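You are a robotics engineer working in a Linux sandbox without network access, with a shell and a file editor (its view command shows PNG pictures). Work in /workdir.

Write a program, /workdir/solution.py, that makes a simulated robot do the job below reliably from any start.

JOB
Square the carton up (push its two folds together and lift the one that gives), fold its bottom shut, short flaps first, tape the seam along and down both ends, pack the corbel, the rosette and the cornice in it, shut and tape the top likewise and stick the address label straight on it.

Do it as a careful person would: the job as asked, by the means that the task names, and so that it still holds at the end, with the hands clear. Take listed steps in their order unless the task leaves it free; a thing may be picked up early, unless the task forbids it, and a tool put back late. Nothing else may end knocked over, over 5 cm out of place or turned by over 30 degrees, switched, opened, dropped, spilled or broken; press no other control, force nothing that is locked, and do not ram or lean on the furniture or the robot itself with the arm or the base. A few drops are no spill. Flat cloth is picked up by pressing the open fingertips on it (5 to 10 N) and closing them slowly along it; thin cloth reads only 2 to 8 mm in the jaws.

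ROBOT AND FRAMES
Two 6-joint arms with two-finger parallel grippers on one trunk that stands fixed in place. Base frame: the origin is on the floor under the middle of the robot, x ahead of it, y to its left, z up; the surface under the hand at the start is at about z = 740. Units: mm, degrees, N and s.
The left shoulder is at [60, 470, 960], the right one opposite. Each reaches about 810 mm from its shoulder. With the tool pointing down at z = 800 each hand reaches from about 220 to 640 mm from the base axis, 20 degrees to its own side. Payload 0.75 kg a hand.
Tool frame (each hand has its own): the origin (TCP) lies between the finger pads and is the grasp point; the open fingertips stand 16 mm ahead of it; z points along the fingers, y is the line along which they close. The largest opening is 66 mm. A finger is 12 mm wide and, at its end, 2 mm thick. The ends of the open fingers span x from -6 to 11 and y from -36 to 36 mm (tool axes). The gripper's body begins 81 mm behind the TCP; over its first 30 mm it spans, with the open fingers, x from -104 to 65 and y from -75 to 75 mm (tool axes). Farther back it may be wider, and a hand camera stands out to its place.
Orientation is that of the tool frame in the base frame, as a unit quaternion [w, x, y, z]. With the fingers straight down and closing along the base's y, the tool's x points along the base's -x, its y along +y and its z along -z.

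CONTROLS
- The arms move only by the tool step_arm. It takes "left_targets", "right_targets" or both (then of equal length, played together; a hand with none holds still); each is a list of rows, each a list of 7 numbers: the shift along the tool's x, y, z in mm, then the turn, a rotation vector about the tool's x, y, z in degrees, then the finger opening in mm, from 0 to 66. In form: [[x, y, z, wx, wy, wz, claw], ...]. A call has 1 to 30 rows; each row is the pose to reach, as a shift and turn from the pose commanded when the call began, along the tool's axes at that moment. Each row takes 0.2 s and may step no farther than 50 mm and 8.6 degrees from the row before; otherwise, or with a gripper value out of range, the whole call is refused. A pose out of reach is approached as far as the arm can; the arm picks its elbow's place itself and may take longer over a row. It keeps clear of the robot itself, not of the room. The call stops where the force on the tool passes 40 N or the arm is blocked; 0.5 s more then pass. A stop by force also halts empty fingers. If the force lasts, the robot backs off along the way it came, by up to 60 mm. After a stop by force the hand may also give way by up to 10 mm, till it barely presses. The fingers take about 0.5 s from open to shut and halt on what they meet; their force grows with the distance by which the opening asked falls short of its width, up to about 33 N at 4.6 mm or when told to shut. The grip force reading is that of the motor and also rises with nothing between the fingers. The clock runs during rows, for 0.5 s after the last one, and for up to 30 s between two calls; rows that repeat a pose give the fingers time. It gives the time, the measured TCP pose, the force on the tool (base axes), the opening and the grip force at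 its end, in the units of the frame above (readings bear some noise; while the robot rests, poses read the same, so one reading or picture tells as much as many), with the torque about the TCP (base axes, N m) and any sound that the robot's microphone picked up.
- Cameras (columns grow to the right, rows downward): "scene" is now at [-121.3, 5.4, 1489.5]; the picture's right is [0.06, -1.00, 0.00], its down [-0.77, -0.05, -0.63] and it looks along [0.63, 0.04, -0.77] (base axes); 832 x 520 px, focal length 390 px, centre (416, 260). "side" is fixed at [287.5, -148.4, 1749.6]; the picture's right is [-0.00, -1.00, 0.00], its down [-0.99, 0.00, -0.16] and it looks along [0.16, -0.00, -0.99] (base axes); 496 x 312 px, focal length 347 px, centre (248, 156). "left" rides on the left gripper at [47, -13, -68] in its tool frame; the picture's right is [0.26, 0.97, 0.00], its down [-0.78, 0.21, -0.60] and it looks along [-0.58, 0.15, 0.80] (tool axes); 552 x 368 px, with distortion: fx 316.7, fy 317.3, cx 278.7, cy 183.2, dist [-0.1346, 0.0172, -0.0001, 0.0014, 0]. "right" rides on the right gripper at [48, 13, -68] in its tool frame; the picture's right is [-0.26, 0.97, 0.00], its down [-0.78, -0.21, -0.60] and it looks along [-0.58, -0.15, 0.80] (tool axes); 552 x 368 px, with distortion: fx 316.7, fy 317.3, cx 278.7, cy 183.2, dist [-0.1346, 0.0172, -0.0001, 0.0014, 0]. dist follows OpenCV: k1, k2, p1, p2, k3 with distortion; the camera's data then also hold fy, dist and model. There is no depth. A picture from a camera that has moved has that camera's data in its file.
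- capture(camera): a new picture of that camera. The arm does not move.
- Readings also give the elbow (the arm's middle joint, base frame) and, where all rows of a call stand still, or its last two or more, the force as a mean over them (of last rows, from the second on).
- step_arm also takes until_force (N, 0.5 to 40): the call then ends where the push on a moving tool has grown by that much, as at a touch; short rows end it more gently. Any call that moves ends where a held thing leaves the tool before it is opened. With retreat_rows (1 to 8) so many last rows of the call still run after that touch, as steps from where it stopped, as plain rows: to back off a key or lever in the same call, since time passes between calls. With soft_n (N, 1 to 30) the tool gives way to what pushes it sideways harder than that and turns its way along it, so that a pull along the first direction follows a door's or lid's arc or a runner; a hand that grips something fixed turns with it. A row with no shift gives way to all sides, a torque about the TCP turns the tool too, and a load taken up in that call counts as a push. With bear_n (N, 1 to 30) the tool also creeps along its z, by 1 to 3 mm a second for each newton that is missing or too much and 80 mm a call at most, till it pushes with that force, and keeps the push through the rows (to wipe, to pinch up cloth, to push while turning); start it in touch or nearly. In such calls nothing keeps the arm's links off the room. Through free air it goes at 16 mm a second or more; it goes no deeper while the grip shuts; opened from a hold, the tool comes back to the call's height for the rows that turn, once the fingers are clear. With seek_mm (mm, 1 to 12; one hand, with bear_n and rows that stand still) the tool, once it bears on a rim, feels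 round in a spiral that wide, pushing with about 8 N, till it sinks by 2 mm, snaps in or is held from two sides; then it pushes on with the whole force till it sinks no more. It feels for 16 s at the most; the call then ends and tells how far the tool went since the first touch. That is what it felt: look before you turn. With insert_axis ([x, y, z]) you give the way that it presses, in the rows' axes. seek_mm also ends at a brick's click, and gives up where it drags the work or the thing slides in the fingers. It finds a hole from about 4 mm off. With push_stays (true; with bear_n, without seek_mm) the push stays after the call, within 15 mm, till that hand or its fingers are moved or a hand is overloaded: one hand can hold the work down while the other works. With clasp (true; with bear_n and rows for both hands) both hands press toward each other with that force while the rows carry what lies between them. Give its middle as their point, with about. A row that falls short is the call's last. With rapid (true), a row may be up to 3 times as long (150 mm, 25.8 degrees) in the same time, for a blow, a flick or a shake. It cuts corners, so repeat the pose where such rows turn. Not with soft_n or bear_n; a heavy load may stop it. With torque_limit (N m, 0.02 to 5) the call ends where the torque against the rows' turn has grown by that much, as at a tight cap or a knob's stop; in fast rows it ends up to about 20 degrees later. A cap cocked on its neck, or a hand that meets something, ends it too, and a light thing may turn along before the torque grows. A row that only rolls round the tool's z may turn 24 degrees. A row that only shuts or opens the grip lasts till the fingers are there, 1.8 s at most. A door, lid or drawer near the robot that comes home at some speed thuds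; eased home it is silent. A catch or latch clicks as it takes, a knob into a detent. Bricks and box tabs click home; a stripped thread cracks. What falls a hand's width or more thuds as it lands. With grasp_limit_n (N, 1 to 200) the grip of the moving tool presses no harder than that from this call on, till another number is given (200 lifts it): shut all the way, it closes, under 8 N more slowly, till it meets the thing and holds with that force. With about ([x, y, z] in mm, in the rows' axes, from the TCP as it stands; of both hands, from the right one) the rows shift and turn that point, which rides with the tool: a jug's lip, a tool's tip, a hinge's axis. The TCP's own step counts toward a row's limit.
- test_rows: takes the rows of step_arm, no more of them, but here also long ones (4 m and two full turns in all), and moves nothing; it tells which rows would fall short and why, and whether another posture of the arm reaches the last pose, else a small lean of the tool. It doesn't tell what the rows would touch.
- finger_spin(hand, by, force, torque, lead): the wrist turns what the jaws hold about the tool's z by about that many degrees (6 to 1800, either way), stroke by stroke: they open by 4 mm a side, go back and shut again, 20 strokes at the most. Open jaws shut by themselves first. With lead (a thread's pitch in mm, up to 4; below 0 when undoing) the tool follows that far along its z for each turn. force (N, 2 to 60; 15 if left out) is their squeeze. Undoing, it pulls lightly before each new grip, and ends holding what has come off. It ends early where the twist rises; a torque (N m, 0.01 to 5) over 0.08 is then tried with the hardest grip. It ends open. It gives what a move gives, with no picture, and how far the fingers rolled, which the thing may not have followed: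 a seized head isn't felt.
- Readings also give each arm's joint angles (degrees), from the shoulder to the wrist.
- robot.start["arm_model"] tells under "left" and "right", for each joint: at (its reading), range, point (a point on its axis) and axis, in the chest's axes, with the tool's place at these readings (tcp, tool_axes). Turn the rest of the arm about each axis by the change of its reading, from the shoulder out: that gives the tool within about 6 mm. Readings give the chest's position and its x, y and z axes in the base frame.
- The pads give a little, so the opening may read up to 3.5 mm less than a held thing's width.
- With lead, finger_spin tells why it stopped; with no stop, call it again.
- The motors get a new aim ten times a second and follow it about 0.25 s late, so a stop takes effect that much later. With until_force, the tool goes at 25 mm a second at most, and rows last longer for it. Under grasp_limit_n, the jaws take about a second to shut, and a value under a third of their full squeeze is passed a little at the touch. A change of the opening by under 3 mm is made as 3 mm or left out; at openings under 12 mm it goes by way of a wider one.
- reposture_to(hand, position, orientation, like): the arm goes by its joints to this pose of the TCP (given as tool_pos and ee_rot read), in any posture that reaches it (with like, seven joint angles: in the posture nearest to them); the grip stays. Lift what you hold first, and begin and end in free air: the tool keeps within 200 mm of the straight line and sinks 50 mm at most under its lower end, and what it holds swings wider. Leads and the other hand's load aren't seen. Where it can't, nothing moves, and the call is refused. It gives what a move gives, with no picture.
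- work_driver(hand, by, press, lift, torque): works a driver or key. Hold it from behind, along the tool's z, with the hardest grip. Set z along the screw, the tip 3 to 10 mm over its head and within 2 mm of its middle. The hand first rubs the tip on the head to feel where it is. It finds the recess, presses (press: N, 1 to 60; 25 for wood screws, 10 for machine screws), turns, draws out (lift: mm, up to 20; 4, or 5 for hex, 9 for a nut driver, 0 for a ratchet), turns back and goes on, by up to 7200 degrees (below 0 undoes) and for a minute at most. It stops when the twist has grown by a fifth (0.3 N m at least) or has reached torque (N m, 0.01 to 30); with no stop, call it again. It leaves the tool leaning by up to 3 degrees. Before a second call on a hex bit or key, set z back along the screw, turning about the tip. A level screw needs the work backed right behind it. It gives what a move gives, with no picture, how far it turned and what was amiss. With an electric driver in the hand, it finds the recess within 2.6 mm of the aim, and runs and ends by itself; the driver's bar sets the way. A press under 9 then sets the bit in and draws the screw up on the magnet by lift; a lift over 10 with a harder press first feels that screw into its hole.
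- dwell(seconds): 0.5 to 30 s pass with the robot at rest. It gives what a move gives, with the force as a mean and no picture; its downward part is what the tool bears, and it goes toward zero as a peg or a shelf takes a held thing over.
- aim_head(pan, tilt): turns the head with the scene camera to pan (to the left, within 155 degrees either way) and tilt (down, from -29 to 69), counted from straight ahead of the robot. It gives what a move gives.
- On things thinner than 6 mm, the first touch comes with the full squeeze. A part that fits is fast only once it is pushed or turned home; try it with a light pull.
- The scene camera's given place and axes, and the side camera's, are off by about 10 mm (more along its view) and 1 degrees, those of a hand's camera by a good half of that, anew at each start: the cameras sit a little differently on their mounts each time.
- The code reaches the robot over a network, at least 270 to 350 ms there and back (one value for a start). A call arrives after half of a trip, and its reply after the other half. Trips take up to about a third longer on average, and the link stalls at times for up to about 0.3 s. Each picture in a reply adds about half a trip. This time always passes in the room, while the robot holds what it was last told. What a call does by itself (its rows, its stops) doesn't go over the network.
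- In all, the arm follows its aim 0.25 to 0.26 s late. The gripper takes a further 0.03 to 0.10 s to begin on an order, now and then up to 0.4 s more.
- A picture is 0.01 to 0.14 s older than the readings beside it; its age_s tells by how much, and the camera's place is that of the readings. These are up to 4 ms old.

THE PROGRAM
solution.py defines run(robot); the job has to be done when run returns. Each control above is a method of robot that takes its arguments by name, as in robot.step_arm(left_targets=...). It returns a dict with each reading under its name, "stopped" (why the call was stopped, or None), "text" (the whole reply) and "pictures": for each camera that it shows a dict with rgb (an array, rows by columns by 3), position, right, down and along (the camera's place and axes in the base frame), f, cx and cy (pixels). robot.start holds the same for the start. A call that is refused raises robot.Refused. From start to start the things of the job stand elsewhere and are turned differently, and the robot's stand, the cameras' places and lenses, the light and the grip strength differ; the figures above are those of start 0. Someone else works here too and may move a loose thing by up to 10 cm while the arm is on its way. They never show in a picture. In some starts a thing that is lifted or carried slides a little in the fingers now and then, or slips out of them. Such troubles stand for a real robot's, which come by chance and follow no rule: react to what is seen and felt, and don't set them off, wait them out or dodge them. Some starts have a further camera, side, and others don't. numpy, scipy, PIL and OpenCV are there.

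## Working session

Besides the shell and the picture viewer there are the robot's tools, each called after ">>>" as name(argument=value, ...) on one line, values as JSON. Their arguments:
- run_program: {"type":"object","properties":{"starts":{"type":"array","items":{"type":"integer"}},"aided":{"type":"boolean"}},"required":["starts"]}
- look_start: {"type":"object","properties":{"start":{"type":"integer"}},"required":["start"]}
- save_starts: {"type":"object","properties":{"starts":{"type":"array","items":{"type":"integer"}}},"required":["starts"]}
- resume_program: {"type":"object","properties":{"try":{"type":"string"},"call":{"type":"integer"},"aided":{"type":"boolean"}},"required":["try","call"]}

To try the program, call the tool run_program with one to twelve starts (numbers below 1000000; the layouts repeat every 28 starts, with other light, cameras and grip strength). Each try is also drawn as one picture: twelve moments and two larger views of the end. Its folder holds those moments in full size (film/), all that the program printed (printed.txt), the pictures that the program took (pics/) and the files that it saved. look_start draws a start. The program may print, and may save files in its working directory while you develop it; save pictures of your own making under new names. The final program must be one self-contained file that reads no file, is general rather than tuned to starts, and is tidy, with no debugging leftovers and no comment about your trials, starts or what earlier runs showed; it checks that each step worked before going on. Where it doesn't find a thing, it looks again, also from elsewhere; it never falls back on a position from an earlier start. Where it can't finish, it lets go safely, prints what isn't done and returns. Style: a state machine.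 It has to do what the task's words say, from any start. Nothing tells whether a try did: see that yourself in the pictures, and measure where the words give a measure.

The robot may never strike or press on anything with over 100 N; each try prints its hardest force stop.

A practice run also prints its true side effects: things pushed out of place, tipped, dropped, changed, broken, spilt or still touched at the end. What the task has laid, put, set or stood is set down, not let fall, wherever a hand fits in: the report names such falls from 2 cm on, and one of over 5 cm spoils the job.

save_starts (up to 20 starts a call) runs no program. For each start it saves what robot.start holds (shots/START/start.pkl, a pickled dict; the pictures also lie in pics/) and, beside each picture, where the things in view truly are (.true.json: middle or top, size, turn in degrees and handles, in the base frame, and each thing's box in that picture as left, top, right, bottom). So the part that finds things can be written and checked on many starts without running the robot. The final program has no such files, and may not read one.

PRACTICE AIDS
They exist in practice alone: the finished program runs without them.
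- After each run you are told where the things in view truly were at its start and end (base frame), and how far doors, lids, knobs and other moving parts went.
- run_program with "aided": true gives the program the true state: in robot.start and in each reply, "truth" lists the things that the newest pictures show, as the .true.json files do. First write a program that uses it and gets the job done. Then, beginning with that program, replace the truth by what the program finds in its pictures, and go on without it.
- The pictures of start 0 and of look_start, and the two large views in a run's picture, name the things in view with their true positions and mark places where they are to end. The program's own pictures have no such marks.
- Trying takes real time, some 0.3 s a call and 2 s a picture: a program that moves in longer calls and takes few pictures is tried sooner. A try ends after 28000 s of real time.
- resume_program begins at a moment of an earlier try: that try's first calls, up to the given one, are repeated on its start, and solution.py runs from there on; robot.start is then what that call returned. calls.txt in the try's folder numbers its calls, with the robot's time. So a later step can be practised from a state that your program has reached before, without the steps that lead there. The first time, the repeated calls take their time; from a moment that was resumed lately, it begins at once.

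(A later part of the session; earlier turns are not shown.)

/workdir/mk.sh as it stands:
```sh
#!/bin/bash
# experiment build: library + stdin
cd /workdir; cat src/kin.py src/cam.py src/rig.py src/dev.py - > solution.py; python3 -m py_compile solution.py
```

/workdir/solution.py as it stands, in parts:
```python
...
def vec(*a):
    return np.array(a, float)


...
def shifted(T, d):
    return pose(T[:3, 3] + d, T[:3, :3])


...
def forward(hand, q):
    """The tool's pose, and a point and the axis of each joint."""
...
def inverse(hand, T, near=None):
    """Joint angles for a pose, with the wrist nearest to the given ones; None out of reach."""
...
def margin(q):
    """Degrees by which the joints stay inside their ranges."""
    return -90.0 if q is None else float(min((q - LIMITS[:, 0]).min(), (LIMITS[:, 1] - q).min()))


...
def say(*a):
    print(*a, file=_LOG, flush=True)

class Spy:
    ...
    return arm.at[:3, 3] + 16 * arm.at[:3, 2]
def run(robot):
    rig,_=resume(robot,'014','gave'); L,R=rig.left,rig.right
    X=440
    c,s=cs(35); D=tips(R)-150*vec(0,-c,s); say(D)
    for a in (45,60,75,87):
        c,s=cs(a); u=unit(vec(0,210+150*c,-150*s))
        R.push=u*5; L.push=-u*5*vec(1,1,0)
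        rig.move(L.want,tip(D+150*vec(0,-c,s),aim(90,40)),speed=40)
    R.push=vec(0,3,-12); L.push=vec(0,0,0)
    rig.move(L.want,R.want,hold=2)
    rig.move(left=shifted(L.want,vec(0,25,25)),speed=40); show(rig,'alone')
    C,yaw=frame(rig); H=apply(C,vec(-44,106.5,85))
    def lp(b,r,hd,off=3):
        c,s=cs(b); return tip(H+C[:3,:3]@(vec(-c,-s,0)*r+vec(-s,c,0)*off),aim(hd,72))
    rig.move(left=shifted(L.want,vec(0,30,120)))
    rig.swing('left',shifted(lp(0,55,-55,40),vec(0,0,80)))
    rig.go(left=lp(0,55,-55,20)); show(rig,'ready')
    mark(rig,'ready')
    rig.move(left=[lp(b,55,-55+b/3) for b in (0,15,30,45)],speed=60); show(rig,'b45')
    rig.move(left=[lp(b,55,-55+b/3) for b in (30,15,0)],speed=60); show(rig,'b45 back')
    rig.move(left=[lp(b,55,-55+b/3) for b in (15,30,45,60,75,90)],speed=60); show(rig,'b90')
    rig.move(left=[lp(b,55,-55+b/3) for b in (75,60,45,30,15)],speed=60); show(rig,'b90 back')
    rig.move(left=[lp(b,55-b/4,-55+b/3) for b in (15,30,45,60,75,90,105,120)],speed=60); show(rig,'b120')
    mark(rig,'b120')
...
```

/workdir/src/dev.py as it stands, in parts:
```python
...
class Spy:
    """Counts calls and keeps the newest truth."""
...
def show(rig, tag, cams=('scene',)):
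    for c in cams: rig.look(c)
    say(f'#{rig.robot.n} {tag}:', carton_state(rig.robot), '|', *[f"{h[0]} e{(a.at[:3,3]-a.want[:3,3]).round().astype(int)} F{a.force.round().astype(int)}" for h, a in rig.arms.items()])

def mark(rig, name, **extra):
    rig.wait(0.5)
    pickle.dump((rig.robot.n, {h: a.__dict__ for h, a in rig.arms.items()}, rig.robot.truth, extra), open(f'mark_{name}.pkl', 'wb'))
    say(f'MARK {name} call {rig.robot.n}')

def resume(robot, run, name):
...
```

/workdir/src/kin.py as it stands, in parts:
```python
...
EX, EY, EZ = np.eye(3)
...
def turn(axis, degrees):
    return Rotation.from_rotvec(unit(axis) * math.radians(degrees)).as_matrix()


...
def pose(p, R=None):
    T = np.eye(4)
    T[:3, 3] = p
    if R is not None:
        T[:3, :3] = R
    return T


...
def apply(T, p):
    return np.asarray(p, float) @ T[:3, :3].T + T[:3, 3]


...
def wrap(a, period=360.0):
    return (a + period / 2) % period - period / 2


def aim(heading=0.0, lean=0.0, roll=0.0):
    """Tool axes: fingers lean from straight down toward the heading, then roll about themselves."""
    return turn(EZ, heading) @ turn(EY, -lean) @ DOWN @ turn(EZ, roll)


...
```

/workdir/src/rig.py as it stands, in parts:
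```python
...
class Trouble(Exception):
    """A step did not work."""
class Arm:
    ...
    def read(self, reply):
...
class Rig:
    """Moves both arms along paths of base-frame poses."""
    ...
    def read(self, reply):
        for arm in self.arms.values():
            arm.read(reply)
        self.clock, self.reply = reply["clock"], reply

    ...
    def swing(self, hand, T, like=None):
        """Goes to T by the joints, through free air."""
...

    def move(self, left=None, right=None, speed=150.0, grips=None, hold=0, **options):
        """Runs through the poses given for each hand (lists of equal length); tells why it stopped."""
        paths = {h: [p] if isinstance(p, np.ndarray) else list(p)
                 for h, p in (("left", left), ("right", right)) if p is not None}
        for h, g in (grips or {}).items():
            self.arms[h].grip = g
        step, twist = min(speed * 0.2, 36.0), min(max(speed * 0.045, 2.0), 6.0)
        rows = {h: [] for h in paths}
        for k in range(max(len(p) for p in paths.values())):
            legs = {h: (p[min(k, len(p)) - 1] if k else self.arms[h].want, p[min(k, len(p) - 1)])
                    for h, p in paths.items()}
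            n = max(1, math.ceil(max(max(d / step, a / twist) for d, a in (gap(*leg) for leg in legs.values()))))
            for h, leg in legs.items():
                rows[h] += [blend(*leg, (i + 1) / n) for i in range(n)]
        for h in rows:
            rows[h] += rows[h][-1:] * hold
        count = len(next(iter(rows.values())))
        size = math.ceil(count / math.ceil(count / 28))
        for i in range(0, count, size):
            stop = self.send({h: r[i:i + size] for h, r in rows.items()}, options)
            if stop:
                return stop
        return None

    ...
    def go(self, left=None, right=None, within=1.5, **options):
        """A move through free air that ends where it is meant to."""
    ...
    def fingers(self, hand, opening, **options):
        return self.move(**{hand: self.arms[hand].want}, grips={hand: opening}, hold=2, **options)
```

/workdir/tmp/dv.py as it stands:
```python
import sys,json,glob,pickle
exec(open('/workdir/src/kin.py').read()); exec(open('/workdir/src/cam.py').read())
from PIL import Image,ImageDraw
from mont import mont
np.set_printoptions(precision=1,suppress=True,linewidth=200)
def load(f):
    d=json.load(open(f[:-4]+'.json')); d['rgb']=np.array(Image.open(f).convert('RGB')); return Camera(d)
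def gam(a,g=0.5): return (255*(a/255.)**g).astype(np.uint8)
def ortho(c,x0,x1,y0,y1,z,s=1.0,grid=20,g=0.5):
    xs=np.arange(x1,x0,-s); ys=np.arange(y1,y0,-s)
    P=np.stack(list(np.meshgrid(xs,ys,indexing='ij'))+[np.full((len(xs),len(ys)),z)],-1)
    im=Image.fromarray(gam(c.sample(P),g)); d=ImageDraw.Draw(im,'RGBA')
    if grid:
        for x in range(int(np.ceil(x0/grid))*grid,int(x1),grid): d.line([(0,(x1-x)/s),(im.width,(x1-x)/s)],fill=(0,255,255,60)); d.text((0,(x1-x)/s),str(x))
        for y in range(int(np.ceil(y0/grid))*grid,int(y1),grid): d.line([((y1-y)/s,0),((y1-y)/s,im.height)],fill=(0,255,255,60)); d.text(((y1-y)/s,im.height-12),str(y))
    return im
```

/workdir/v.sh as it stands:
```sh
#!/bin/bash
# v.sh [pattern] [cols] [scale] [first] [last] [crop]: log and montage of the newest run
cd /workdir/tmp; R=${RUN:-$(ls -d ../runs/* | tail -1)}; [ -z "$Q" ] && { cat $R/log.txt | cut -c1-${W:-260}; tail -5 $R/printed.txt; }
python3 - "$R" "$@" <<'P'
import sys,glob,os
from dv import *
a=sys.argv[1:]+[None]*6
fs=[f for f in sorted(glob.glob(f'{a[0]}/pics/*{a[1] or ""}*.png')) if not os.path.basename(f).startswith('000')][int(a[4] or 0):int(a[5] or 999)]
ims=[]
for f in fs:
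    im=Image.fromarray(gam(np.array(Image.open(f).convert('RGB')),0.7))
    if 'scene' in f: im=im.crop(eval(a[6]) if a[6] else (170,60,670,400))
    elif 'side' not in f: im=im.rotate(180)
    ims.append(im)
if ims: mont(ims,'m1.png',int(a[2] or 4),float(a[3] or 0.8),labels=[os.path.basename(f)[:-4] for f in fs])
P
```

View /workdir/tmp/m1.png

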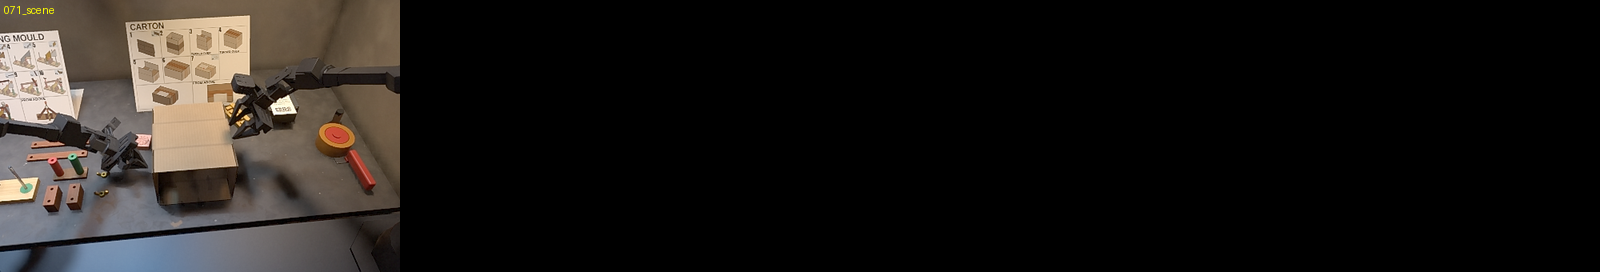

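```bash
cd /workdir; python3 - <<'E'
s=open('src/rig.py').read()
s=s.replace('''    def move(self, left=None''','''    def by_joints(self, hand, T, like=None):
        """The path on which each joint turns evenly from where it is to where it has to be for T."""
        start, end = self.arms[hand].q_want, inverse(hand, T, like)
        if margin(end) < 0:
            raise Trouble(f"the {hand} hand cannot reach {np.round(T[:3, 3])}")
        n = math.ceil(np.abs((end - start) * vec(2, 2, 1.5, 1, 1, 1)).max() / 5.0) + 1
        return [forward(hand, start + (end - start) * s)[0] for s in np.linspace(0, 1, n + 1)[1:]]

    def move(self, left=None''')
open('src/rig.py','w').write(s)
s=open('solution.py').read()
s=s[s.index('def run(robot)'):]
s=s.replace("rig.swing('left',shifted(lp(0,55,-55,40),vec(0,0,80)))","say(L.q); rig.go(left=rig.by_joints('left',shifted(lp(0,55,-55,40),vec(0,0,80)))); say(L.q)")
open('tmp/run.py','w').write(s)
E
./mk.sh < tmp/run.py
```

```text
(no output)
```

>>> resume_program(try="runs/014_start15", call=50, aided=true)

```text
start 15: the program ran to its end; ended at 126 s after 35 calls; force stops 0; side effects: none; picture: runs/017_start15/film.png
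truly, at the start (base frame, mm): corbel middle [631.0, -51.0, 765.0], turned -94.0 degrees; carton inside top [398.0, -140.0, 818.0], turned -90.0 degrees; rosette middle [560.0, 111.0, 751.0], turned -10.0 degrees; cornice middle [644.0, -221.0, 757.0], turned -154.0 degrees; address label middle [635.0, -365.0, 815.0], turned -90.0 degrees; mould stock middle [485.0, 760.0, 811.0], turned -90.0 degrees; mould slipper middle [405.0, 560.0, 800.0], turned -90.0 degrees; zinc cornice profile middle [485.0, 820.0, 794.0], turned -90.0 degrees; carton back bottom flap middle [354.0, -290.0, 751.0], turned to 0.0 degrees (shut 90.0, open 0.0); carton back wall middle [440.0, -290.0, 751.0], turned to 178.0 degrees (shut 90.0, open 0.0); packing piece middle [420.0, 880.0, 805.0], turned -90.0 degrees; carton back top flap middle [526.0, -290.0, 751.0], turned to 0.0 degrees (shut 90.0, open 0.0); red tape gun middle [449.0, -521.0, 769.0], turned 2.0 degrees; carton front bottom flap middle [354.0, -140.0, 742.0], turned to 0.0 degrees (shut 90.0, open 0.0); red pillar middle [455.0, 360.0, 784.0], turned -90.0 degrees; carton left bottom flap middle [358.0, -110.0, 748.0], turned to 0.0 degrees (shut 90.0, open 0.0)
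truly, at the end (base frame, mm): carton middle [472.0, -30.0, 743.0], turned -105.0 degrees; corbel middle [631.0, -51.0, 765.0], turned -94.0 degrees; carton inside top [433.0, -19.0, 820.0], turned -105.0 degrees; rosette middle [560.0, 111.0, 751.0], turned -10.0 degrees; cornice middle [644.0, -221.0, 757.0], turned -154.0 degrees; address label middle [635.0, -365.0, 815.0], turned -90.0 degrees; carton left bottom flap middle [422.0, 60.0, 818.0], turned to 40.9 degrees (shut 90.0, open 0.0); carton right wall middle [443.0, -141.0, 819.0], turned to 83.4 degrees (shut 90.0, open 0.0); carton back bottom flap middle [387.0, -24.0, 897.0], turned to 0.0 degrees (shut 90.0, open 0.0); carton front bottom flap middle [389.0, -7.0, 743.0], turned to -2.5 degrees (shut 90.0, open 0.0); carton right top flap middle [522.0, -163.0, 818.0], turned to -0.0 degrees (shut 90.0, open 0.0); carton right bottom flap middle [363.0, -119.0, 820.0], turned to -0.0 degrees (shut 90.0, open 0.0); carton back wall middle [470.0, -47.0, 896.0], turned to 96.6 degrees (shut 90.0, open 0.0); brass wing nut middle [370.0, 228.0, 750.0], turned -90.0 degrees; carton left wall middle [500.0, 65.0, 820.0], turned to 83.4 degrees (shut 90.0, open 0.0); carton back top flap middle [553.0, -70.0, 894.0], turned to 0.0 degrees (shut 90.0, open 0.0)
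truly, parts that move: carton back bottom flap turns from 90 (shut) to 0 (open) degrees: 0 at the start, 0 to 0 on the way, 0 at the end; carton back wall turns from 90 (shut) to 0 (open) degrees: 178 at the start, 90.1 to 178 on the way, 96.6 at the end; carton back top flap turns from 90 (shut) to 0 (open) degrees: 0 at the start, 0 to 0 on the way, 0 at the end; carton front bottom flap turns from 90 (shut) to 0 (open) degrees: 0 at the start, -2.5 to 0.1 on the way, -2.5 at the end; carton left bottom flap turns from 90 (shut) to 0 (open) degrees: 0 at the start, 0 to 79.6 on the way, 40.9 at the end; carton left wall turns from 90 (shut) to 0 (open) degrees: 35 at the start, 35 to 89.9 on the way, 83.4 at the end; carton right wall turns from 90 (shut) to 0 (open) degrees: 35 at the start, 35 to 89.9 on the way, 83.4 at the end; carton left top flap turns from 90 (shut) to 0 (open) degrees: 0 at the start, 0 to 0 on the way, 0 at the end
```

```bash
cd /workdir; ./v.sh '' 4 0.8 0 20
```

```text
[ 441.4 -149.5  742.1]
#57 alone: c[442, -42, 742] y-90.0 t0 L=90 B=90 R=90 b[0 -0 0? 0 ] t[0 -0 0? 0? ]  | l e[ 2 -4  9] F[ 8 -6 -8] r e[-3  6  2] F[ 3 -1 20]
[ 26.8  23.8 100.3  58.1  48.4 -11.7]
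[ 49.9  12.3 140.9  -6.9 -45.3   3.5]
#63 ready: c[442, -42, 742] y-90.0 t0 L=90 B=90 R=90 b[0 -0 0 0 ] t[0? -0 0? 0 ]  | l e[-1  1  0] F[ 4 -3  4] r e[-2  6  2] F[-2 -2 18]
MARK ready call 64
#66 b45: c[442, -42, 742] y-90.0 t0 L=90 B=90 R=90 b[42 -0 0 0 ] t[0 -0 0? 0 ]  | l e[ 1  3 -3] F[-4 10  7] r e[-2  5  2] F[-2 -4 20]
#68 b45 back: c[442, -42, 742] y-90.0 t0 L=90 B=90 R=90 b[19 -0 0 0 ] t[0? -0 0? 0 ]  | l e[-3 -2  2] F[ 4 -4 -8] r e[-2  5  2] F[-1 -2 19]
#70 b90: c[443, -42, 742] y-90.0 t0 L=89 B=91 R=89 b[80 -0 0 0 ] t[0 -0 0? 0 ]  | l e[-6 -3 -2] F[-5  9  5] r e[-2  5  2] F[-2 -3 19]
#72 b90 back: c[443, -42, 742] y-90.0 t0 L=89 B=91 R=89 b[40 -0 0 0 ] t[0? -0 0? 0 ]  | l e[-4  0  1] F[ 4 -6 -8] r e[-2  5  2] F[-2 -2 19]
#74 b120: c[462, -35, 742] y-100.0 t0 L=88 B=92 R=88 b[57 -0 0 0 ] t[0 -0 0? 0 ]  | l e[-3  0 -2] F[-3  8  5] r e[-2  4  1] F[-2 -2 17]
MARK b120 call 75
#77 b120 back: c[462, -35, 742] y-100.0 t0 L=88 B=92 R=88 b[40 -0 0 0 ] t[0? -0 0? 0 ]  | l e[-3  0 -1] F[ 3 -7 -8] r e[-2  4  0] F[-2 -2 18]
#79 b100: c[471, -33, 742] y-104.0 t0 L=87 B=93 R=87 b[42 -0 0 0 ] t[0 -0 0? 0 ]  | l e[-3 -2 -1] F[-3  8  5] r e[-2  5  0] F[-2 -2 16]
#81 right off: c[472, -31, 743] y-105.0 t1 L=84 B=96 R=84 b[41 -0 -2 0 ] t[0 -0 0? 0 ]  | l e[-3 -2 -1] F[-2  5  5] r e[1 2 4] F[ 9  4 -4]
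#83 left off: c[472, -30, 743] y-105.0 t1 L=83 B=97 R=83 b[41 -0 -2 0 ] t[0? -0 0? 0 ]  | l e[0 1 0] F[ 3 -7 -8] r e[1 1 5] F[ 8  4 -3]
#85 later: c[472, -30, 743] y-105.0 t1 L=83 B=97 R=83 b[41 -0 -2 0 ] t[0? -0 0? 0 ]  | l e[-1  3  1] F[ 2 -6 -7] r e[0 1 5] F[ 7  3 -3]
```

View /workdir/tmp/m1.png

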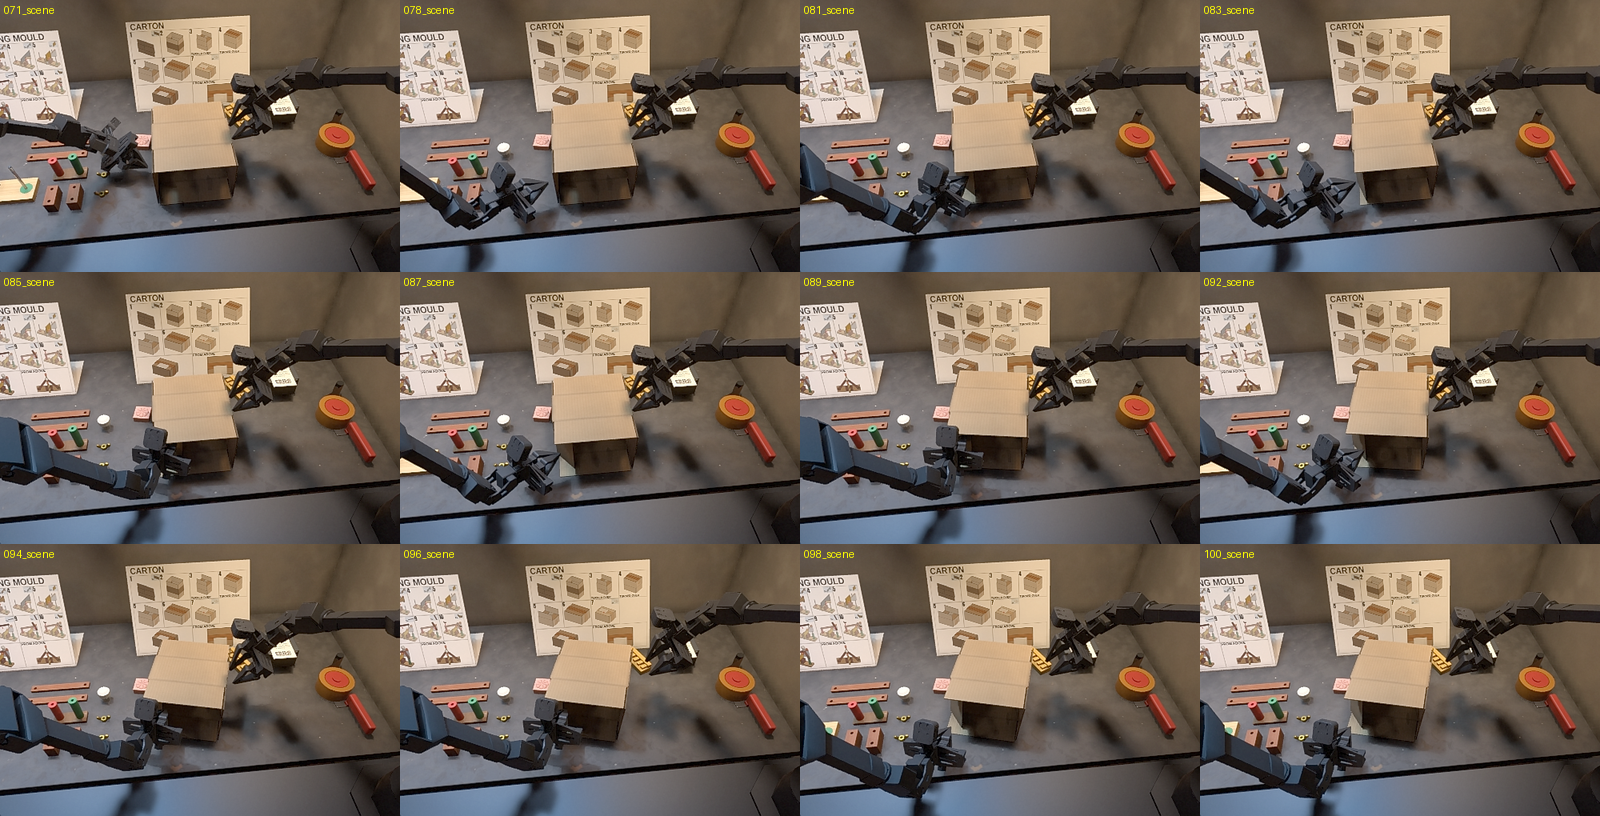

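```bash
cd /workdir
cat >> src/kin.py <<'E'


def follow(hand, path, q):
    """The least margin along a path that begins near the joint angles q, and the angles at its end."""
    least = 180.0
    for T in path:
        last, q = q, inverse(hand, T, q)
        if q is None or (last is not None and np.abs(q - last).max() > 60):
            return -90.0, last
        least = min(least, margin(q))
    return least, q
E
cat > tmp/hd.py <<'E'
import sys; sys.path.insert(0,'/workdir/src')
from kin import *
np.set_printoptions(precision=0,suppress=True,linewidth=200)
def tip(p,R,y=0): return pose(np.asarray(p,float)-16*R[:,2]-y*R[:,1],R)
def cs(a): return math.cos(math.radians(a)), math.sin(math.radians(a))
E
cat > tmp/t.py <<'E'
from hd import *
for hand,hd1,p1 in (('right',-120,vec(352,-96,902)),('left',60,vec(428,36,902))):
  for roll in (90,-90):
    p0=vec(433,-37,896)
    path=[tip(p0*(1-s)+p1*s+vec(0,0,90*math.sin(math.pi*s)),aim(-15+(hd1+15)*max(0,s-.4)/.6,90*max(0,1-s/.6),roll)) for s in np.linspace(0,1,21)]
    q=inverse(hand,path[0]); print(hand,roll,q,follow(hand,path,q))
E
cd tmp; python3 t.py
```

```text
right 90 [ 71.  55.  73.  88. -87.  38.] (-5.0, array([ 52.,  26.,  80., 180., -74.,  82.]))
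right -90 [ 71.  55.  73. -92.  87.  38.] (14.833305402938244, array([52., 26., 80.,  0., 74., 82.]))
left 90 [  70.   50.   85.   64.  -66. -129.] (-90.0, array([  58.,   43.,   38.,  163.,  -84., -221.]))
left -90 [ 70.  50.  85.  64. -66.  51.] (-90.0, array([ 58.,  43.,  38., 163., -84., -41.]))
```

```bash
cd /workdir; cat >> src/dev.py <<'E'
def fresh(robot, n):
    rig = Rig(Spy(robot, n))
    for a in rig.arms.values(): a.grip = round(a.opening)
    return rig
E
./mk.sh <<'E'
def run(robot):
    rig=fresh(robot,85); L,R=rig.left,rig.right
    rig.move(shifted(L.want,vec(-20,60,120)),shifted(R.want,vec(0,-60,80)))
    rig.go(left=rig.by_joints('left',tip([330,250,1020],aim(-60,30))))
    show(rig,'clear')
    B=vec(*rig.robot.truth['carton back wall']['centre']); h0=rig.robot.truth['carton']['yaw']+90
    v=vec(*cs(h0),0); p0=B-38*v; p1=vec(352,-96,902)
    R0=aim(h0,90,-90)
    like=vec(71,55,73,-92,87,38)
    rig.go(right=rig.by_joints('right',tip(p0-110*v+vec(0,-40,90),R0),like),grips={'right':40})
    rig.go(right=tip(p0-105*v,R0)); show(rig,'before',('right','scene'))
    rig.go(right=tip(p0,R0),speed=80); show(rig,'in',('right','scene'))
    rig.fingers('right',0); show(rig,'grip'); say(R.opening)
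    def P(s): return tip(p0*(1-s)+p1*s+vec(0,0,110*math.sin(math.pi*s)**.6+15*s),aim(h0+(-120-h0)*max(0,s-.4)/.6,90*min(1,max(0,1-(s-.1)/.5)),-90))
    for k in range(4):
        rig.move(right=[P(s) for s in np.linspace(k/4,k/4+.25,6)[1:]],speed=100); show(rig,f'flip{k}')
    rig.go(right=R.want)
    rig.move(right=tip(p1,aim(-120,0,-90)),speed=30); show(rig,'down')
    rig.fingers('right',30); rig.move(right=shifted(R.want,vec(0,0,110)),speed=80); 
    rig.go(right=rig.by_joints('right',tip([300,-300,1020],aim(60,30))))
    show(rig,'stood')
    mark(rig,'stood')
E
```

```text
(no output)
```

>>> resume_program(try="runs/017_start15", call=85, aided=true)

```text
start 15: the program ran to its end; ended at 197 s after 41 calls; force stops 0; side effects: none; picture: runs/018_start15/film.png
truly, at the start (base frame, mm): corbel middle [631.0, -51.0, 765.0], turned -94.0 degrees; carton inside top [398.0, -140.0, 818.0], turned -90.0 degrees; rosette middle [560.0, 111.0, 751.0], turned -10.0 degrees; cornice middle [644.0, -221.0, 757.0], turned -154.0 degrees; address label middle [635.0, -365.0, 815.0], turned -90.0 degrees; mould stock middle [485.0, 760.0, 811.0], turned -90.0 degrees; mould slipper middle [405.0, 560.0, 800.0], turned -90.0 degrees; zinc cornice profile middle [485.0, 820.0, 794.0], turned -90.0 degrees; carton back bottom flap middle [354.0, -290.0, 751.0], turned to 0.0 degrees (shut 90.0, open 0.0); carton back wall middle [440.0, -290.0, 751.0], turned to 178.0 degrees (shut 90.0, open 0.0); packing piece middle [420.0, 880.0, 805.0], turned -90.0 degrees; carton back top flap middle [526.0, -290.0, 751.0], turned to 0.0 degrees (shut 90.0, open 0.0); red tape gun middle [449.0, -521.0, 769.0], turned 2.0 degrees; carton front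 bottom flap middle [354.0, -140.0, 742.0], turned to 0.0 degrees (shut 90.0, open 0.0); red pillar middle [455.0, 360.0, 784.0], turned -90.0 degrees; carton left bottom flap middle [358.0, -110.0, 748.0], turned to 0.0 degrees (shut 90.0, open 0.0)
truly, at the end (base frame, mm): carton middle [445.0, 27.0, 864.0], turned 148.0 degrees; corbel middle [631.0, -51.0, 765.0], turned -94.0 degrees; carton inside top [404.0, -39.0, 906.0], turned 148.0 degrees; rosette middle [560.0, 111.0, 751.0], turned -10.0 degrees; cornice middle [644.0, -221.0, 757.0], turned -154.0 degrees; address label middle [635.0, -365.0, 815.0], turned -90.0 degrees; carton back bottom flap middle [347.0, -92.0, 950.0], turned to -0.0 degrees (shut 90.0, open 0.0); carton right bottom flap middle [305.0, 24.0, 946.0], turned to -0.0 degrees (shut 90.0, open 0.0); carton front bottom flap middle [446.0, 29.0, 950.0], turned to -3.5 degrees (shut 90.0, open 0.0); cheek block middle [360.0, 298.0, 760.0], turned -90.0 degrees; green pillar middle [455.0, 300.0, 789.0], turned -90.0 degrees; carton back wall middle [347.0, -92.0, 864.0], turned to 97.8 degrees (shut 90.0, open 0.0); carton right wall middle [305.0, 23.0, 864.0], turned to 82.2 degrees (shut 90.0, open 0.0); brass wing nut middle [370.0, 228.0, 750.0], turned -90.0 degrees; cheek block middle [360.0, 360.0, 760.0], turned -90.0 degrees; red pillar middle [455.0, 360.0, 784.0], turned -90.0 degrees
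truly, parts that move: carton back bottom flap turns from 90 (shut) to 0 (open) degrees: 0 at the start, 0 to 0 on the way, -0 at the end; carton back wall turns from 90 (shut) to 0 (open) degrees: 178 at the start, 90.1 to 178 on the way, 97.8 at the end; carton back top flap turns from 90 (shut) to 0 (open) degrees: 0 at the start, -0.3 to 0 on the way, -0.3 at the end; carton front bottom flap turns from 90 (shut) to 0 (open) degrees: 0 at the start, -3.5 to 0.1 on the way, -3.5 at the end; carton left bottom flap turns from 90 (shut) to 0 (open) degrees: 0 at the start, 0 to 79.6 on the way, 40.1 at the end; carton left wall turns from 90 (shut) to 0 (open) degrees: 35 at the start, 35 to 89.9 on the way, 82.2 at the end; carton right wall turns from 90 (shut) to 0 (open) degrees: 35 at the start, 35 to 89.9 on the way, 82.2 at the end; carton left top flap turns from 90 (shut) to 0 (open) degrees: 0 at the start, 0 to 0 on the way, 0 at the end
```

```bash
cd /workdir; ./v.sh '' 4 0.8 0 20 "(170,20,670,400)"
```

```text
#90 clear: c[472, -30, 743] y-105.0 t1 L=83? B=97 R=83 b[41? -0 -2? 0 ] t[- -0 - 0 ]  | l e[-1  0 -1] F[1 0 5] r e[ 0 -2 15] F[ 3  1 -3]
#97 before: c[472, -30, 743] y-105.0 t1 L=83 B=97 R=83 b[41 -0 -2 0 ] t[- -0 - 0 ]  | l e[-1  1 -3] F[-1  0  1] r e[1 1 0] F[-1 -9  4]
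#103 in: c[472, -30, 743] y-105.0 t1 L=83 B=97 R=83 b[41 -0 -2 0 ] t[0 -0 - 0 ]  | l e[-1  1 -4] F[0 1 1] r e[ 0 -1  1] F[2 4 0]
#105 grip: c[473, -25, 746] y-106.0 t2 L=82 B=98 R=82 b[41 -0 -3 0 ] t[0 -0 - 0 ]  | l e[-1  1 -4] F[0 0 1] r e[ 0 -1  0] F[2 1 1]
2.9
#107 flip0: c[382, -15, 838] y-105.0 t28 L=82 B=98 R=82? b[41 -0 -3 0 ] t[0 -0? 0 0 ]  | l e[-1  1 -4] F[0 1 0] r e[-2  6 -2] F[ 0  3 -5]
#109 flip1: c[291, 28, 936] y-124.0 t72 L=82 B=98 R=82 b[41 -0 -3 0 ] t[0 -0 0? 0 ]  | l e[-1  1 -4] F[0 1 0] r e[-3  5  4] F[ -8 -14  -7]
#111 flip2: c[354, 78, 961] y-167.0 t90 L=82 B=98 R=82 b[40 -0 -3 0 ] t[0 -0 0? 0 ]  | l e[-1  1 -4] F[ 0  0 -1] r e[-2  5 -1] F[12 14  3]
#113 flip3: c[445, 31, 882] y149.0 t90 L=82 B=98 R=82 b[40 -0 -4 0 ] t[0 -0 0? 0 ]  | l e[-1  1 -4] F[0 0 1] r e[-1  4  4] F[1 1 2]
#119 down: c[445, 26, 864] y148.0 t90 L=82 B=98 R=82 b[40 -0 -4 -0 ] t[0 -0 0? -0 ]  | l e[-1  1 -4] F[-1  1  0] r e[-2  1  2] F[0 1 6]
#125 stood: c[445, 27, 864] y148.0 t90 L=82? B=98 R=82 b[40? -0 -4 -0 ] t[0? -0? 0? -0? ]  | l e[-1  1 -4] F[-1  0  0] r e[ 0 -1  1] F[-4 -3 -4]
MARK stood call 126
```

View /workdir/tmp/m1.png

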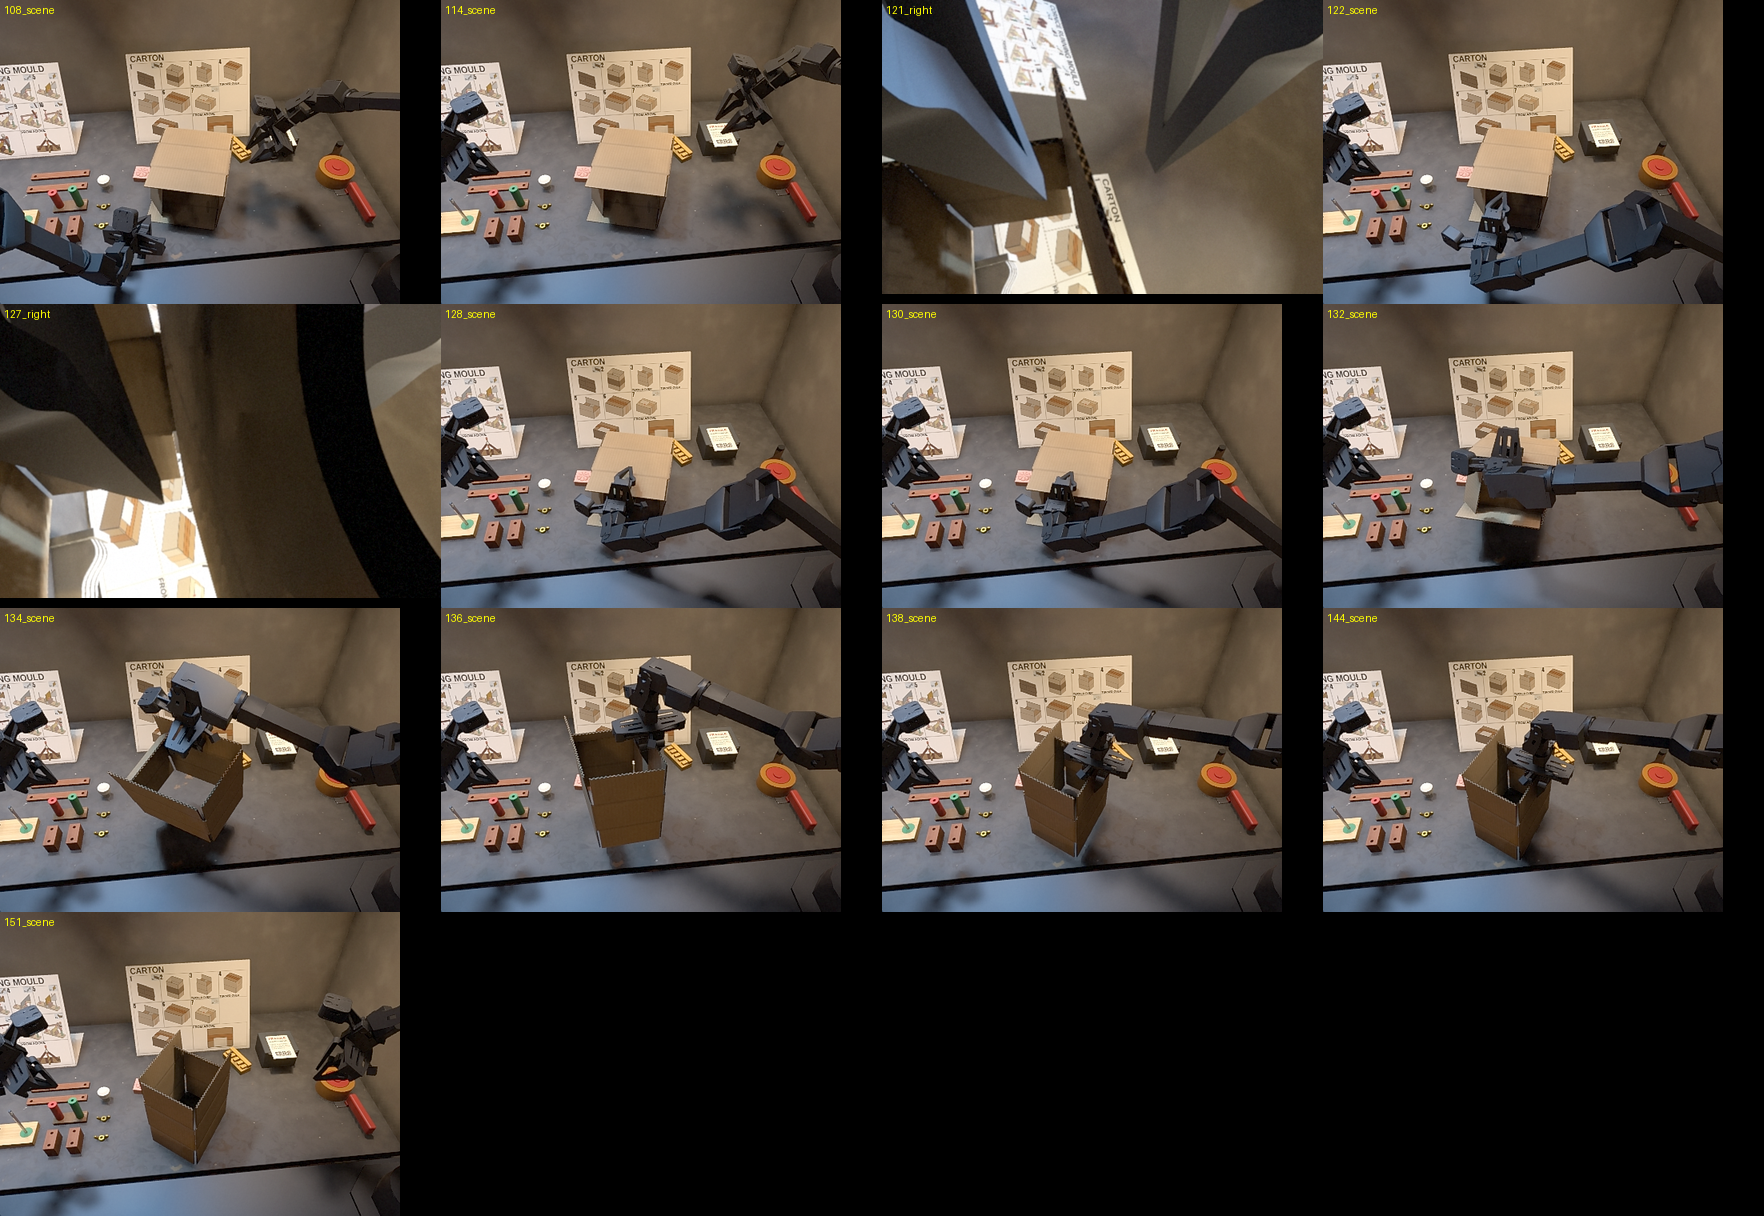

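```bash
cd /workdir
cat >> src/dev.py <<'E'
def stood_frame(rig):
    """x: along the seam to the far right end, y: across to the left; origin on the table."""
    t = rig.robot.truth
    F, B = vec(*t['carton']['centre']), vec(*t['carton back wall']['centre'])
    h = wrap(t['carton']['yaw'] + 45, 180) - 45
    return pose([*((F + B) / 2)[:2], 740.0], turn(EZ, h)), h
E
cat > tmp/run.py <<'E'
def run(robot):
    rig,_=resume(robot,'018','stood'); L,R=rig.left,rig.right
    K,h=stood_frame(rig); say(K[:3,3],h)
    Z=172
    def kp(s,n,z,hd,lean,roll,y=0): return tip(apply(K,vec(s,n,z)),aim(h+hd,lean,roll),y)
    def short(e,b,r,off=3.5,up=0):
        c,s=cs(b); return kp(e*(106.5-r*s+off*c),0,Z-4+r*c+off*s+up,90+e*90,25 if e<0 else 15,-90*e*-1)
    for e,hand in ((-1,'left'),(1,'right')):
        T=short(e,0,60,25,60); say(hand,inverse(hand,T))
        rig.go(**{hand:rig.by_joints(hand,T)},grips={hand:0})
    rig.go(short(-1,0,60,20),short(1,0,60,20)); show(rig,'ready')
    for bs in ((0,15,30),(45,60),(75,90),(100,)):
        rig.move([short(-1,b,60-b/7) for b in bs],[short(1,b,60-b/7) for b in bs],speed=60); show(rig,f's{bs[-1]}')
    mark(rig,'short')
    bs=(90,75,60,45,30)
    rig.move([short(-1,b,60-b/7,6) for b in bs],[short(1,b,60-b/7,6) for b in bs],speed=60)
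    rig.move(short(-1,20,60,25,70),short(1,20,60,25,70)); show(rig,'up')
    def long(e,b,r,off=3.5,up=0):
        c,s=cs(b); return kp(0,e*(76.5-r*s+off*c),Z+r*c+off*s+up,-90*e,45,0)
    for e,hand in ((1,'left'),(-1,'right')):
        T=long(e,0,60,35,70); say(hand,inverse(hand,T))
        rig.go(**{hand:rig.by_joints(hand,T)})
    rig.go(long(1,0,60,20),long(-1,0,60,20)); show(rig,'ready')
    mark(rig,'long')
    for bs in ((0,10),(20,),(30,),(45,),(60,),(75,),(90,)):
        rig.move([long(1,b,60-b/7) for b in bs],[long(-1,b,60-b/7) for b in bs],speed=60); show(rig,f'l{bs[-1]}')
    mark(rig,'shut')
E
./mk.sh < tmp/run.py; cat > tmp/t.py <<'E'
from hd import *
K=pose([396,-32,740],turn(EZ,-32));h=-32;Z=172
def kp(s,n,z,hd,lean,roll,y=0): return tip(apply(K,vec(s,n,z)),aim(h+hd,lean,roll),y)
for rl in (90,-90):
  def short(e,b,r,off=3.5,up=0):
        c,s=cs(b); return kp(e*(106.5-r*s+off*c),0,Z-4+r*c+off*s+up,90+e*90,25 if e<0 else 15,rl)
  for e,hand in ((-1,'left'),(1,'right')):
    print(rl,hand,inverse(hand,short(e,0,60,25,60)),inverse(hand,short(e,0,60,20)),inverse(hand,short(e,90,50)))
E
cd tmp; python3 t.py
```

```text
90 left [ 69.  10.  84. -16.  66. -49.] [ 69.  13.  92. -18.  56. -46.] [ 64.  27.  82. -16.  51. -50.]
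90 right None None [ 41.  53.  32.  15.  99. -15.]
-90 left [ 69.  10.  84. -16.  66. 131.] [ 69.  13.  92. -18.  56. 134.] [ 64.  27.  82. -16.  51. 130.]
-90 right None None [ 41.  53.  32.  15.  99. 165.]
```

```bash
cd /workdir; python3 - <<'E'
s=open('tmp/run.py').read()
s=s.replace("c,s=cs(b); return kp(e*(106.5-r*s+off*c),0,Z-4+r*c+off*s+up,90+e*90,25 if e<0 else 15,-90*e*-1)",
"""c,s=cs(b if e<0 else max(b,30)); return kp(e*(106.5-r*s+off*c),0 if e<0 else 20,Z-4+r*c+off*s+up*(1 if e<0 else .5),*((0,25,90) if e<0 else (90,15,0)))""")
s=s.replace("rig.go(short(-1,0,60,20),short(1,0,60,20))","rig.go(short(-1,0,60,20),short(1,0,60,10))").replace("T=short(e,0,60,25,60)","T=short(e,0,60,25 if e<0 else 10,60)").replace("short(1,20,60,25,70)","short(1,20,60,10,60)")
open('tmp/run.py','w').write(s)
E
./mk.sh < tmp/run.py
```

```text
(no output)
```

>>> resume_program(try="runs/018_start15", call=126, aided=true)

```text
start 15: the program ran to its end; ended at 272 s after 50 calls; force stops 0; side effects: sample carton is still touched; sample carton back bottom is still touched; picture: runs/019_start15/film.png
truly, at the start (base frame, mm): corbel middle [631.0, -51.0, 765.0], turned -94.0 degrees; carton inside top [398.0, -140.0, 818.0], turned -90.0 degrees; rosette middle [560.0, 111.0, 751.0], turned -10.0 degrees; cornice middle [644.0, -221.0, 757.0], turned -154.0 degrees; address label middle [635.0, -365.0, 815.0], turned -90.0 degrees; mould stock middle [485.0, 760.0, 811.0], turned -90.0 degrees; mould slipper middle [405.0, 560.0, 800.0], turned -90.0 degrees; zinc cornice profile middle [485.0, 820.0, 794.0], turned -90.0 degrees; carton back bottom flap middle [354.0, -290.0, 751.0], turned to 0.0 degrees (shut 90.0, open 0.0); carton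 back wall middle [440.0, -290.0, 751.0], turned to 178.0 degrees (shut 90.0, open 0.0); packing piece middle [420.0, 880.0, 805.0], turned -90.0 degrees; carton back top flap middle [526.0, -290.0, 751.0], turned to 0.0 degrees (shut 90.0, open 0.0); red tape gun middle [449.0, -521.0, 769.0], turned 2.0 degrees; carton front bottom flap middle [354.0, -140.0, 742.0], turned to 0.0 degrees (shut 90.0, open 0.0); red pillar middle [455.0, 360.0, 784.0], turned -90.0 degrees; carton left bottom flap middle [358.0, -110.0, 748.0], turned to 0.0 degrees (shut 90.0, open 0.0)
truly, at the end (base frame, mm): carton middle [542.0, 7.0, 864.0], turned 139.0 degrees; corbel middle [640.0, -53.0, 765.0], turned -86.0 degrees; carton inside top [492.0, -51.0, 906.0], turned 139.0 degrees; rosette middle [560.0, 111.0, 751.0], turned -10.0 degrees; cornice middle [644.0, -221.0, 757.0], turned -154.0 degrees; address label middle [635.0, -365.0, 815.0], turned -90.0 degrees; carton back bottom flap middle [431.0, -88.0, 950.0], turned to 12.5 degrees (shut 90.0, open 0.0); carton front bottom flap middle [546.0, 12.0, 950.0], turned to -10.1 degrees (shut 90.0, open 0.0); carton right bottom flap middle [402.0, 27.0, 946.0], turned to -1.5 degrees (shut 90.0, open 0.0); carton back wall middle [426.0, -94.0, 864.0], turned to 98.5 degrees (shut 90.0, open 0.0); carton right wall middle [403.0, 26.0, 864.0], turned to 81.5 degrees (shut 90.0, open 0.0); carton front top flap middle [541.0, 6.0, 778.0], turned to 2.4 degrees (shut 90.0, open 0.0); carton left bottom flap middle [543.0, -89.0, 928.0], turned to 58.4 degrees (shut 90.0, open 0.0); carton right top flap middle [403.0, 26.0, 782.0], turned to -0.0 degrees (shut 90.0, open 0.0); carton back top flap middle [425.0, -95.0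, 778.0], turned to -1.5 degrees (shut 90.0, open 0.0); carton left wall middle [565.0, -114.0, 864.0], turned to 81.5 degrees (shut 90.0, open 0.0)
truly, parts that move: carton back bottom flap turns from 90 (shut) to 0 (open) degrees: 0 at the start, 0 to 15.4 on the way, 12.5 at the end; carton back wall turns from 90 (shut) to 0 (open) degrees: 178 at the start, 92.3 to 178 on the way, 98.5 at the end; carton back top flap turns from 90 (shut) to 0 (open) degrees: 0 at the start, -5.3 to 0 on the way, -1.5 at the end; carton front bottom flap turns from 90 (shut) to 0 (open) degrees: 0 at the start, -10.4 to 1.5 on the way, -10.1 at the end; carton left bottom flap turns from 90 (shut) to 0 (open) degrees: 0 at the start, 0 to 88 on the way, 58.4 at the end; carton right wall turns from 90 (shut) to 0 (open) degrees: 83.4 at the start, 81.4 to 87.7 on the way, 81.5 at the end; carton right top flap turns from 90 (shut) to 0 (open) degrees: -0 at the start, -0 to -0 on the way, -0 at the end; carton right bottom flap turns from 90 (shut) to 0 (open) degrees: -0 at the start, -1.5 to 10.9 on the way, -1.5 at the end
```

```bash
cd /workdir; ./v.sh '' 5 1 1 20 "(250,60,600,380)"
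```

```text
[396.  -32.5 740. ] -32.0
left [ 69.1  10.3  83.8 -16.1  66.4 -49. ]
right [ 42.9  39.   41.8   3.9  84.7 -14.9]
#139 ready: c[445, 27, 864] y148.0 t90 L=82 B=98 R=82 b[40 -0 -4 -0 ] t[0 -0 1 -0? ]  | l e[0 0 1] F[ 1 -3 -2] r e[ 0  1 -1] F[ 3  3 -4]
#141 s30: c[451, 18, 864] y153.0 t90 L=82 B=98 R=82 b[40 7 -4 -0 ] t[0 -0 1 -0? ]  | l e[-8 -4 -2] F[-8 11  1] r e[ 5 -3 -1] F[4 2 0]
#143 s60: c[455, 12, 864] y157.0 t90 L=83 B=97 R=83 b[58 11 -7 -0 ] t[0 -0 1 -0? ]  | l e[-14  -5  -1] F[-11  14   1] r e[ 19 -14   6] F[15  8  7]
#145 s90: c[463, 12, 864] y159.0 t90 L=87 B=93 R=87 b[81 3 -2 -0 ] t[0 -0 2 -0? ]  | l e[-10  -7   2] F[-3 -2  6] r e[ 18 -13  11] F[ 4 -2  8]
#147 s100: c[464, 14, 864] y159.0 t90 L=87 B=93 R=87 b[88 2 -2 -0 ] t[0 -0 2 -0? ]  | l e[-7 -5  2] F[-2 -2  6] r e[13 -8 10] F[4 0 8]
MARK short call 148
#151 up: c[473, 15, 864] y158.0 t90 L=86 B=94 R=86 b[57 2 -2 -0 ] t[0 -0? 1 -0 ]  | l e[ 0  0 -2] F[ 0  0 -5] r e[-1  2  7] F[-13 -12  -5]
left [ 30.3  47.2  28.3  46.1 101.3 -80.8]
right [ 47.4 -11.6 115.3  14.   32.5 -19.3]
#160 ready: c[473, 15, 864] y158.0 t90 L=86 B=94 R=86 b[57 2 -2 -0 ] t[0? -0 1 -0 ]  | l e[-2 -1  2] F[-16   8  -3] r e[ 0  0 -2] F[-1 -1  3]
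MARK long call 161
#163 l10: c[482, 12, 864] y154.0 t90 L=88 B=92 R=88 b[57 2 1 8 ] t[0? -0 1 -0 ]  | l e[13 10 -2] F[4 3 4] r e[ 1 -2  3] F[ -9 -10   1]
#165 l20: c[490, 16, 864] y152.0 t90 L=88 B=92 R=88 b[57 2 2 8 ] t[0? -0 4 -1 ]  | l e[26 22  1] F[7 7 9] r e[ 2 -2  6] F[-12 -15   4]
#167 l30: c[496, 21, 863] y151.0 t90 L=88 B=92 R=88 b[57 2 1 9 ] t[0? -0 8 -4 ]  | l e[38 35  0] F[14  8 10] r e[ 1 -3 10] F[-13 -17   9]
#169 l45: c[512, 16, 864] y149.0 t90 L=83 B=97 R=83 b[58 1 -7 15 ] t[0? -0 5 -5 ]  | l e[54 49 -8] F[10 13  3] r e[ 3  0 17] F[-13 -18  15]
   STOP 170 ['stopped in row 2 (left hand): the arm was blocked (hand on something outside); the commanded pose is now the measured one']
#171 l60: c[525, 9, 864] y143.0 t90 L=83 B=97 R=83 b[58 -1 -8 14 ] t[0? -0 1 -2 ]  | l e[0 0 0] F[ 5 -3 -2] r e[0 0 0] F[ 0  0 -1]
   STOP 172 ['stopped in row 8 (left hand): the arm was blocked (hand on something outside); the commanded pose is now the measured one']
#173 l75: c[535, 7, 864] y140.0 t90 L=83 B=97 R=83 b[59 -1 -8 14 ] t[0? -0 1 -2 ]  | l e[0 0 0] F[ 2 -1 -1] r e[0 0 0] F[-3 -1  0]
   STOP 174 ['stopped in row 9 (left hand): the arm was blocked (hand on something outside); the commanded pose is now the measured one']
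#175 l90: c[542, 7, 864] y139.0 t90 L=81 B=99 R=81 b[59 -2 -10 13 ] t[0? -0 2 -2 ]  | l e[0 0 0] F[ 4 -2  1] r e[0 0 0] F[-2 -1 -1]
MARK shut call 176
```

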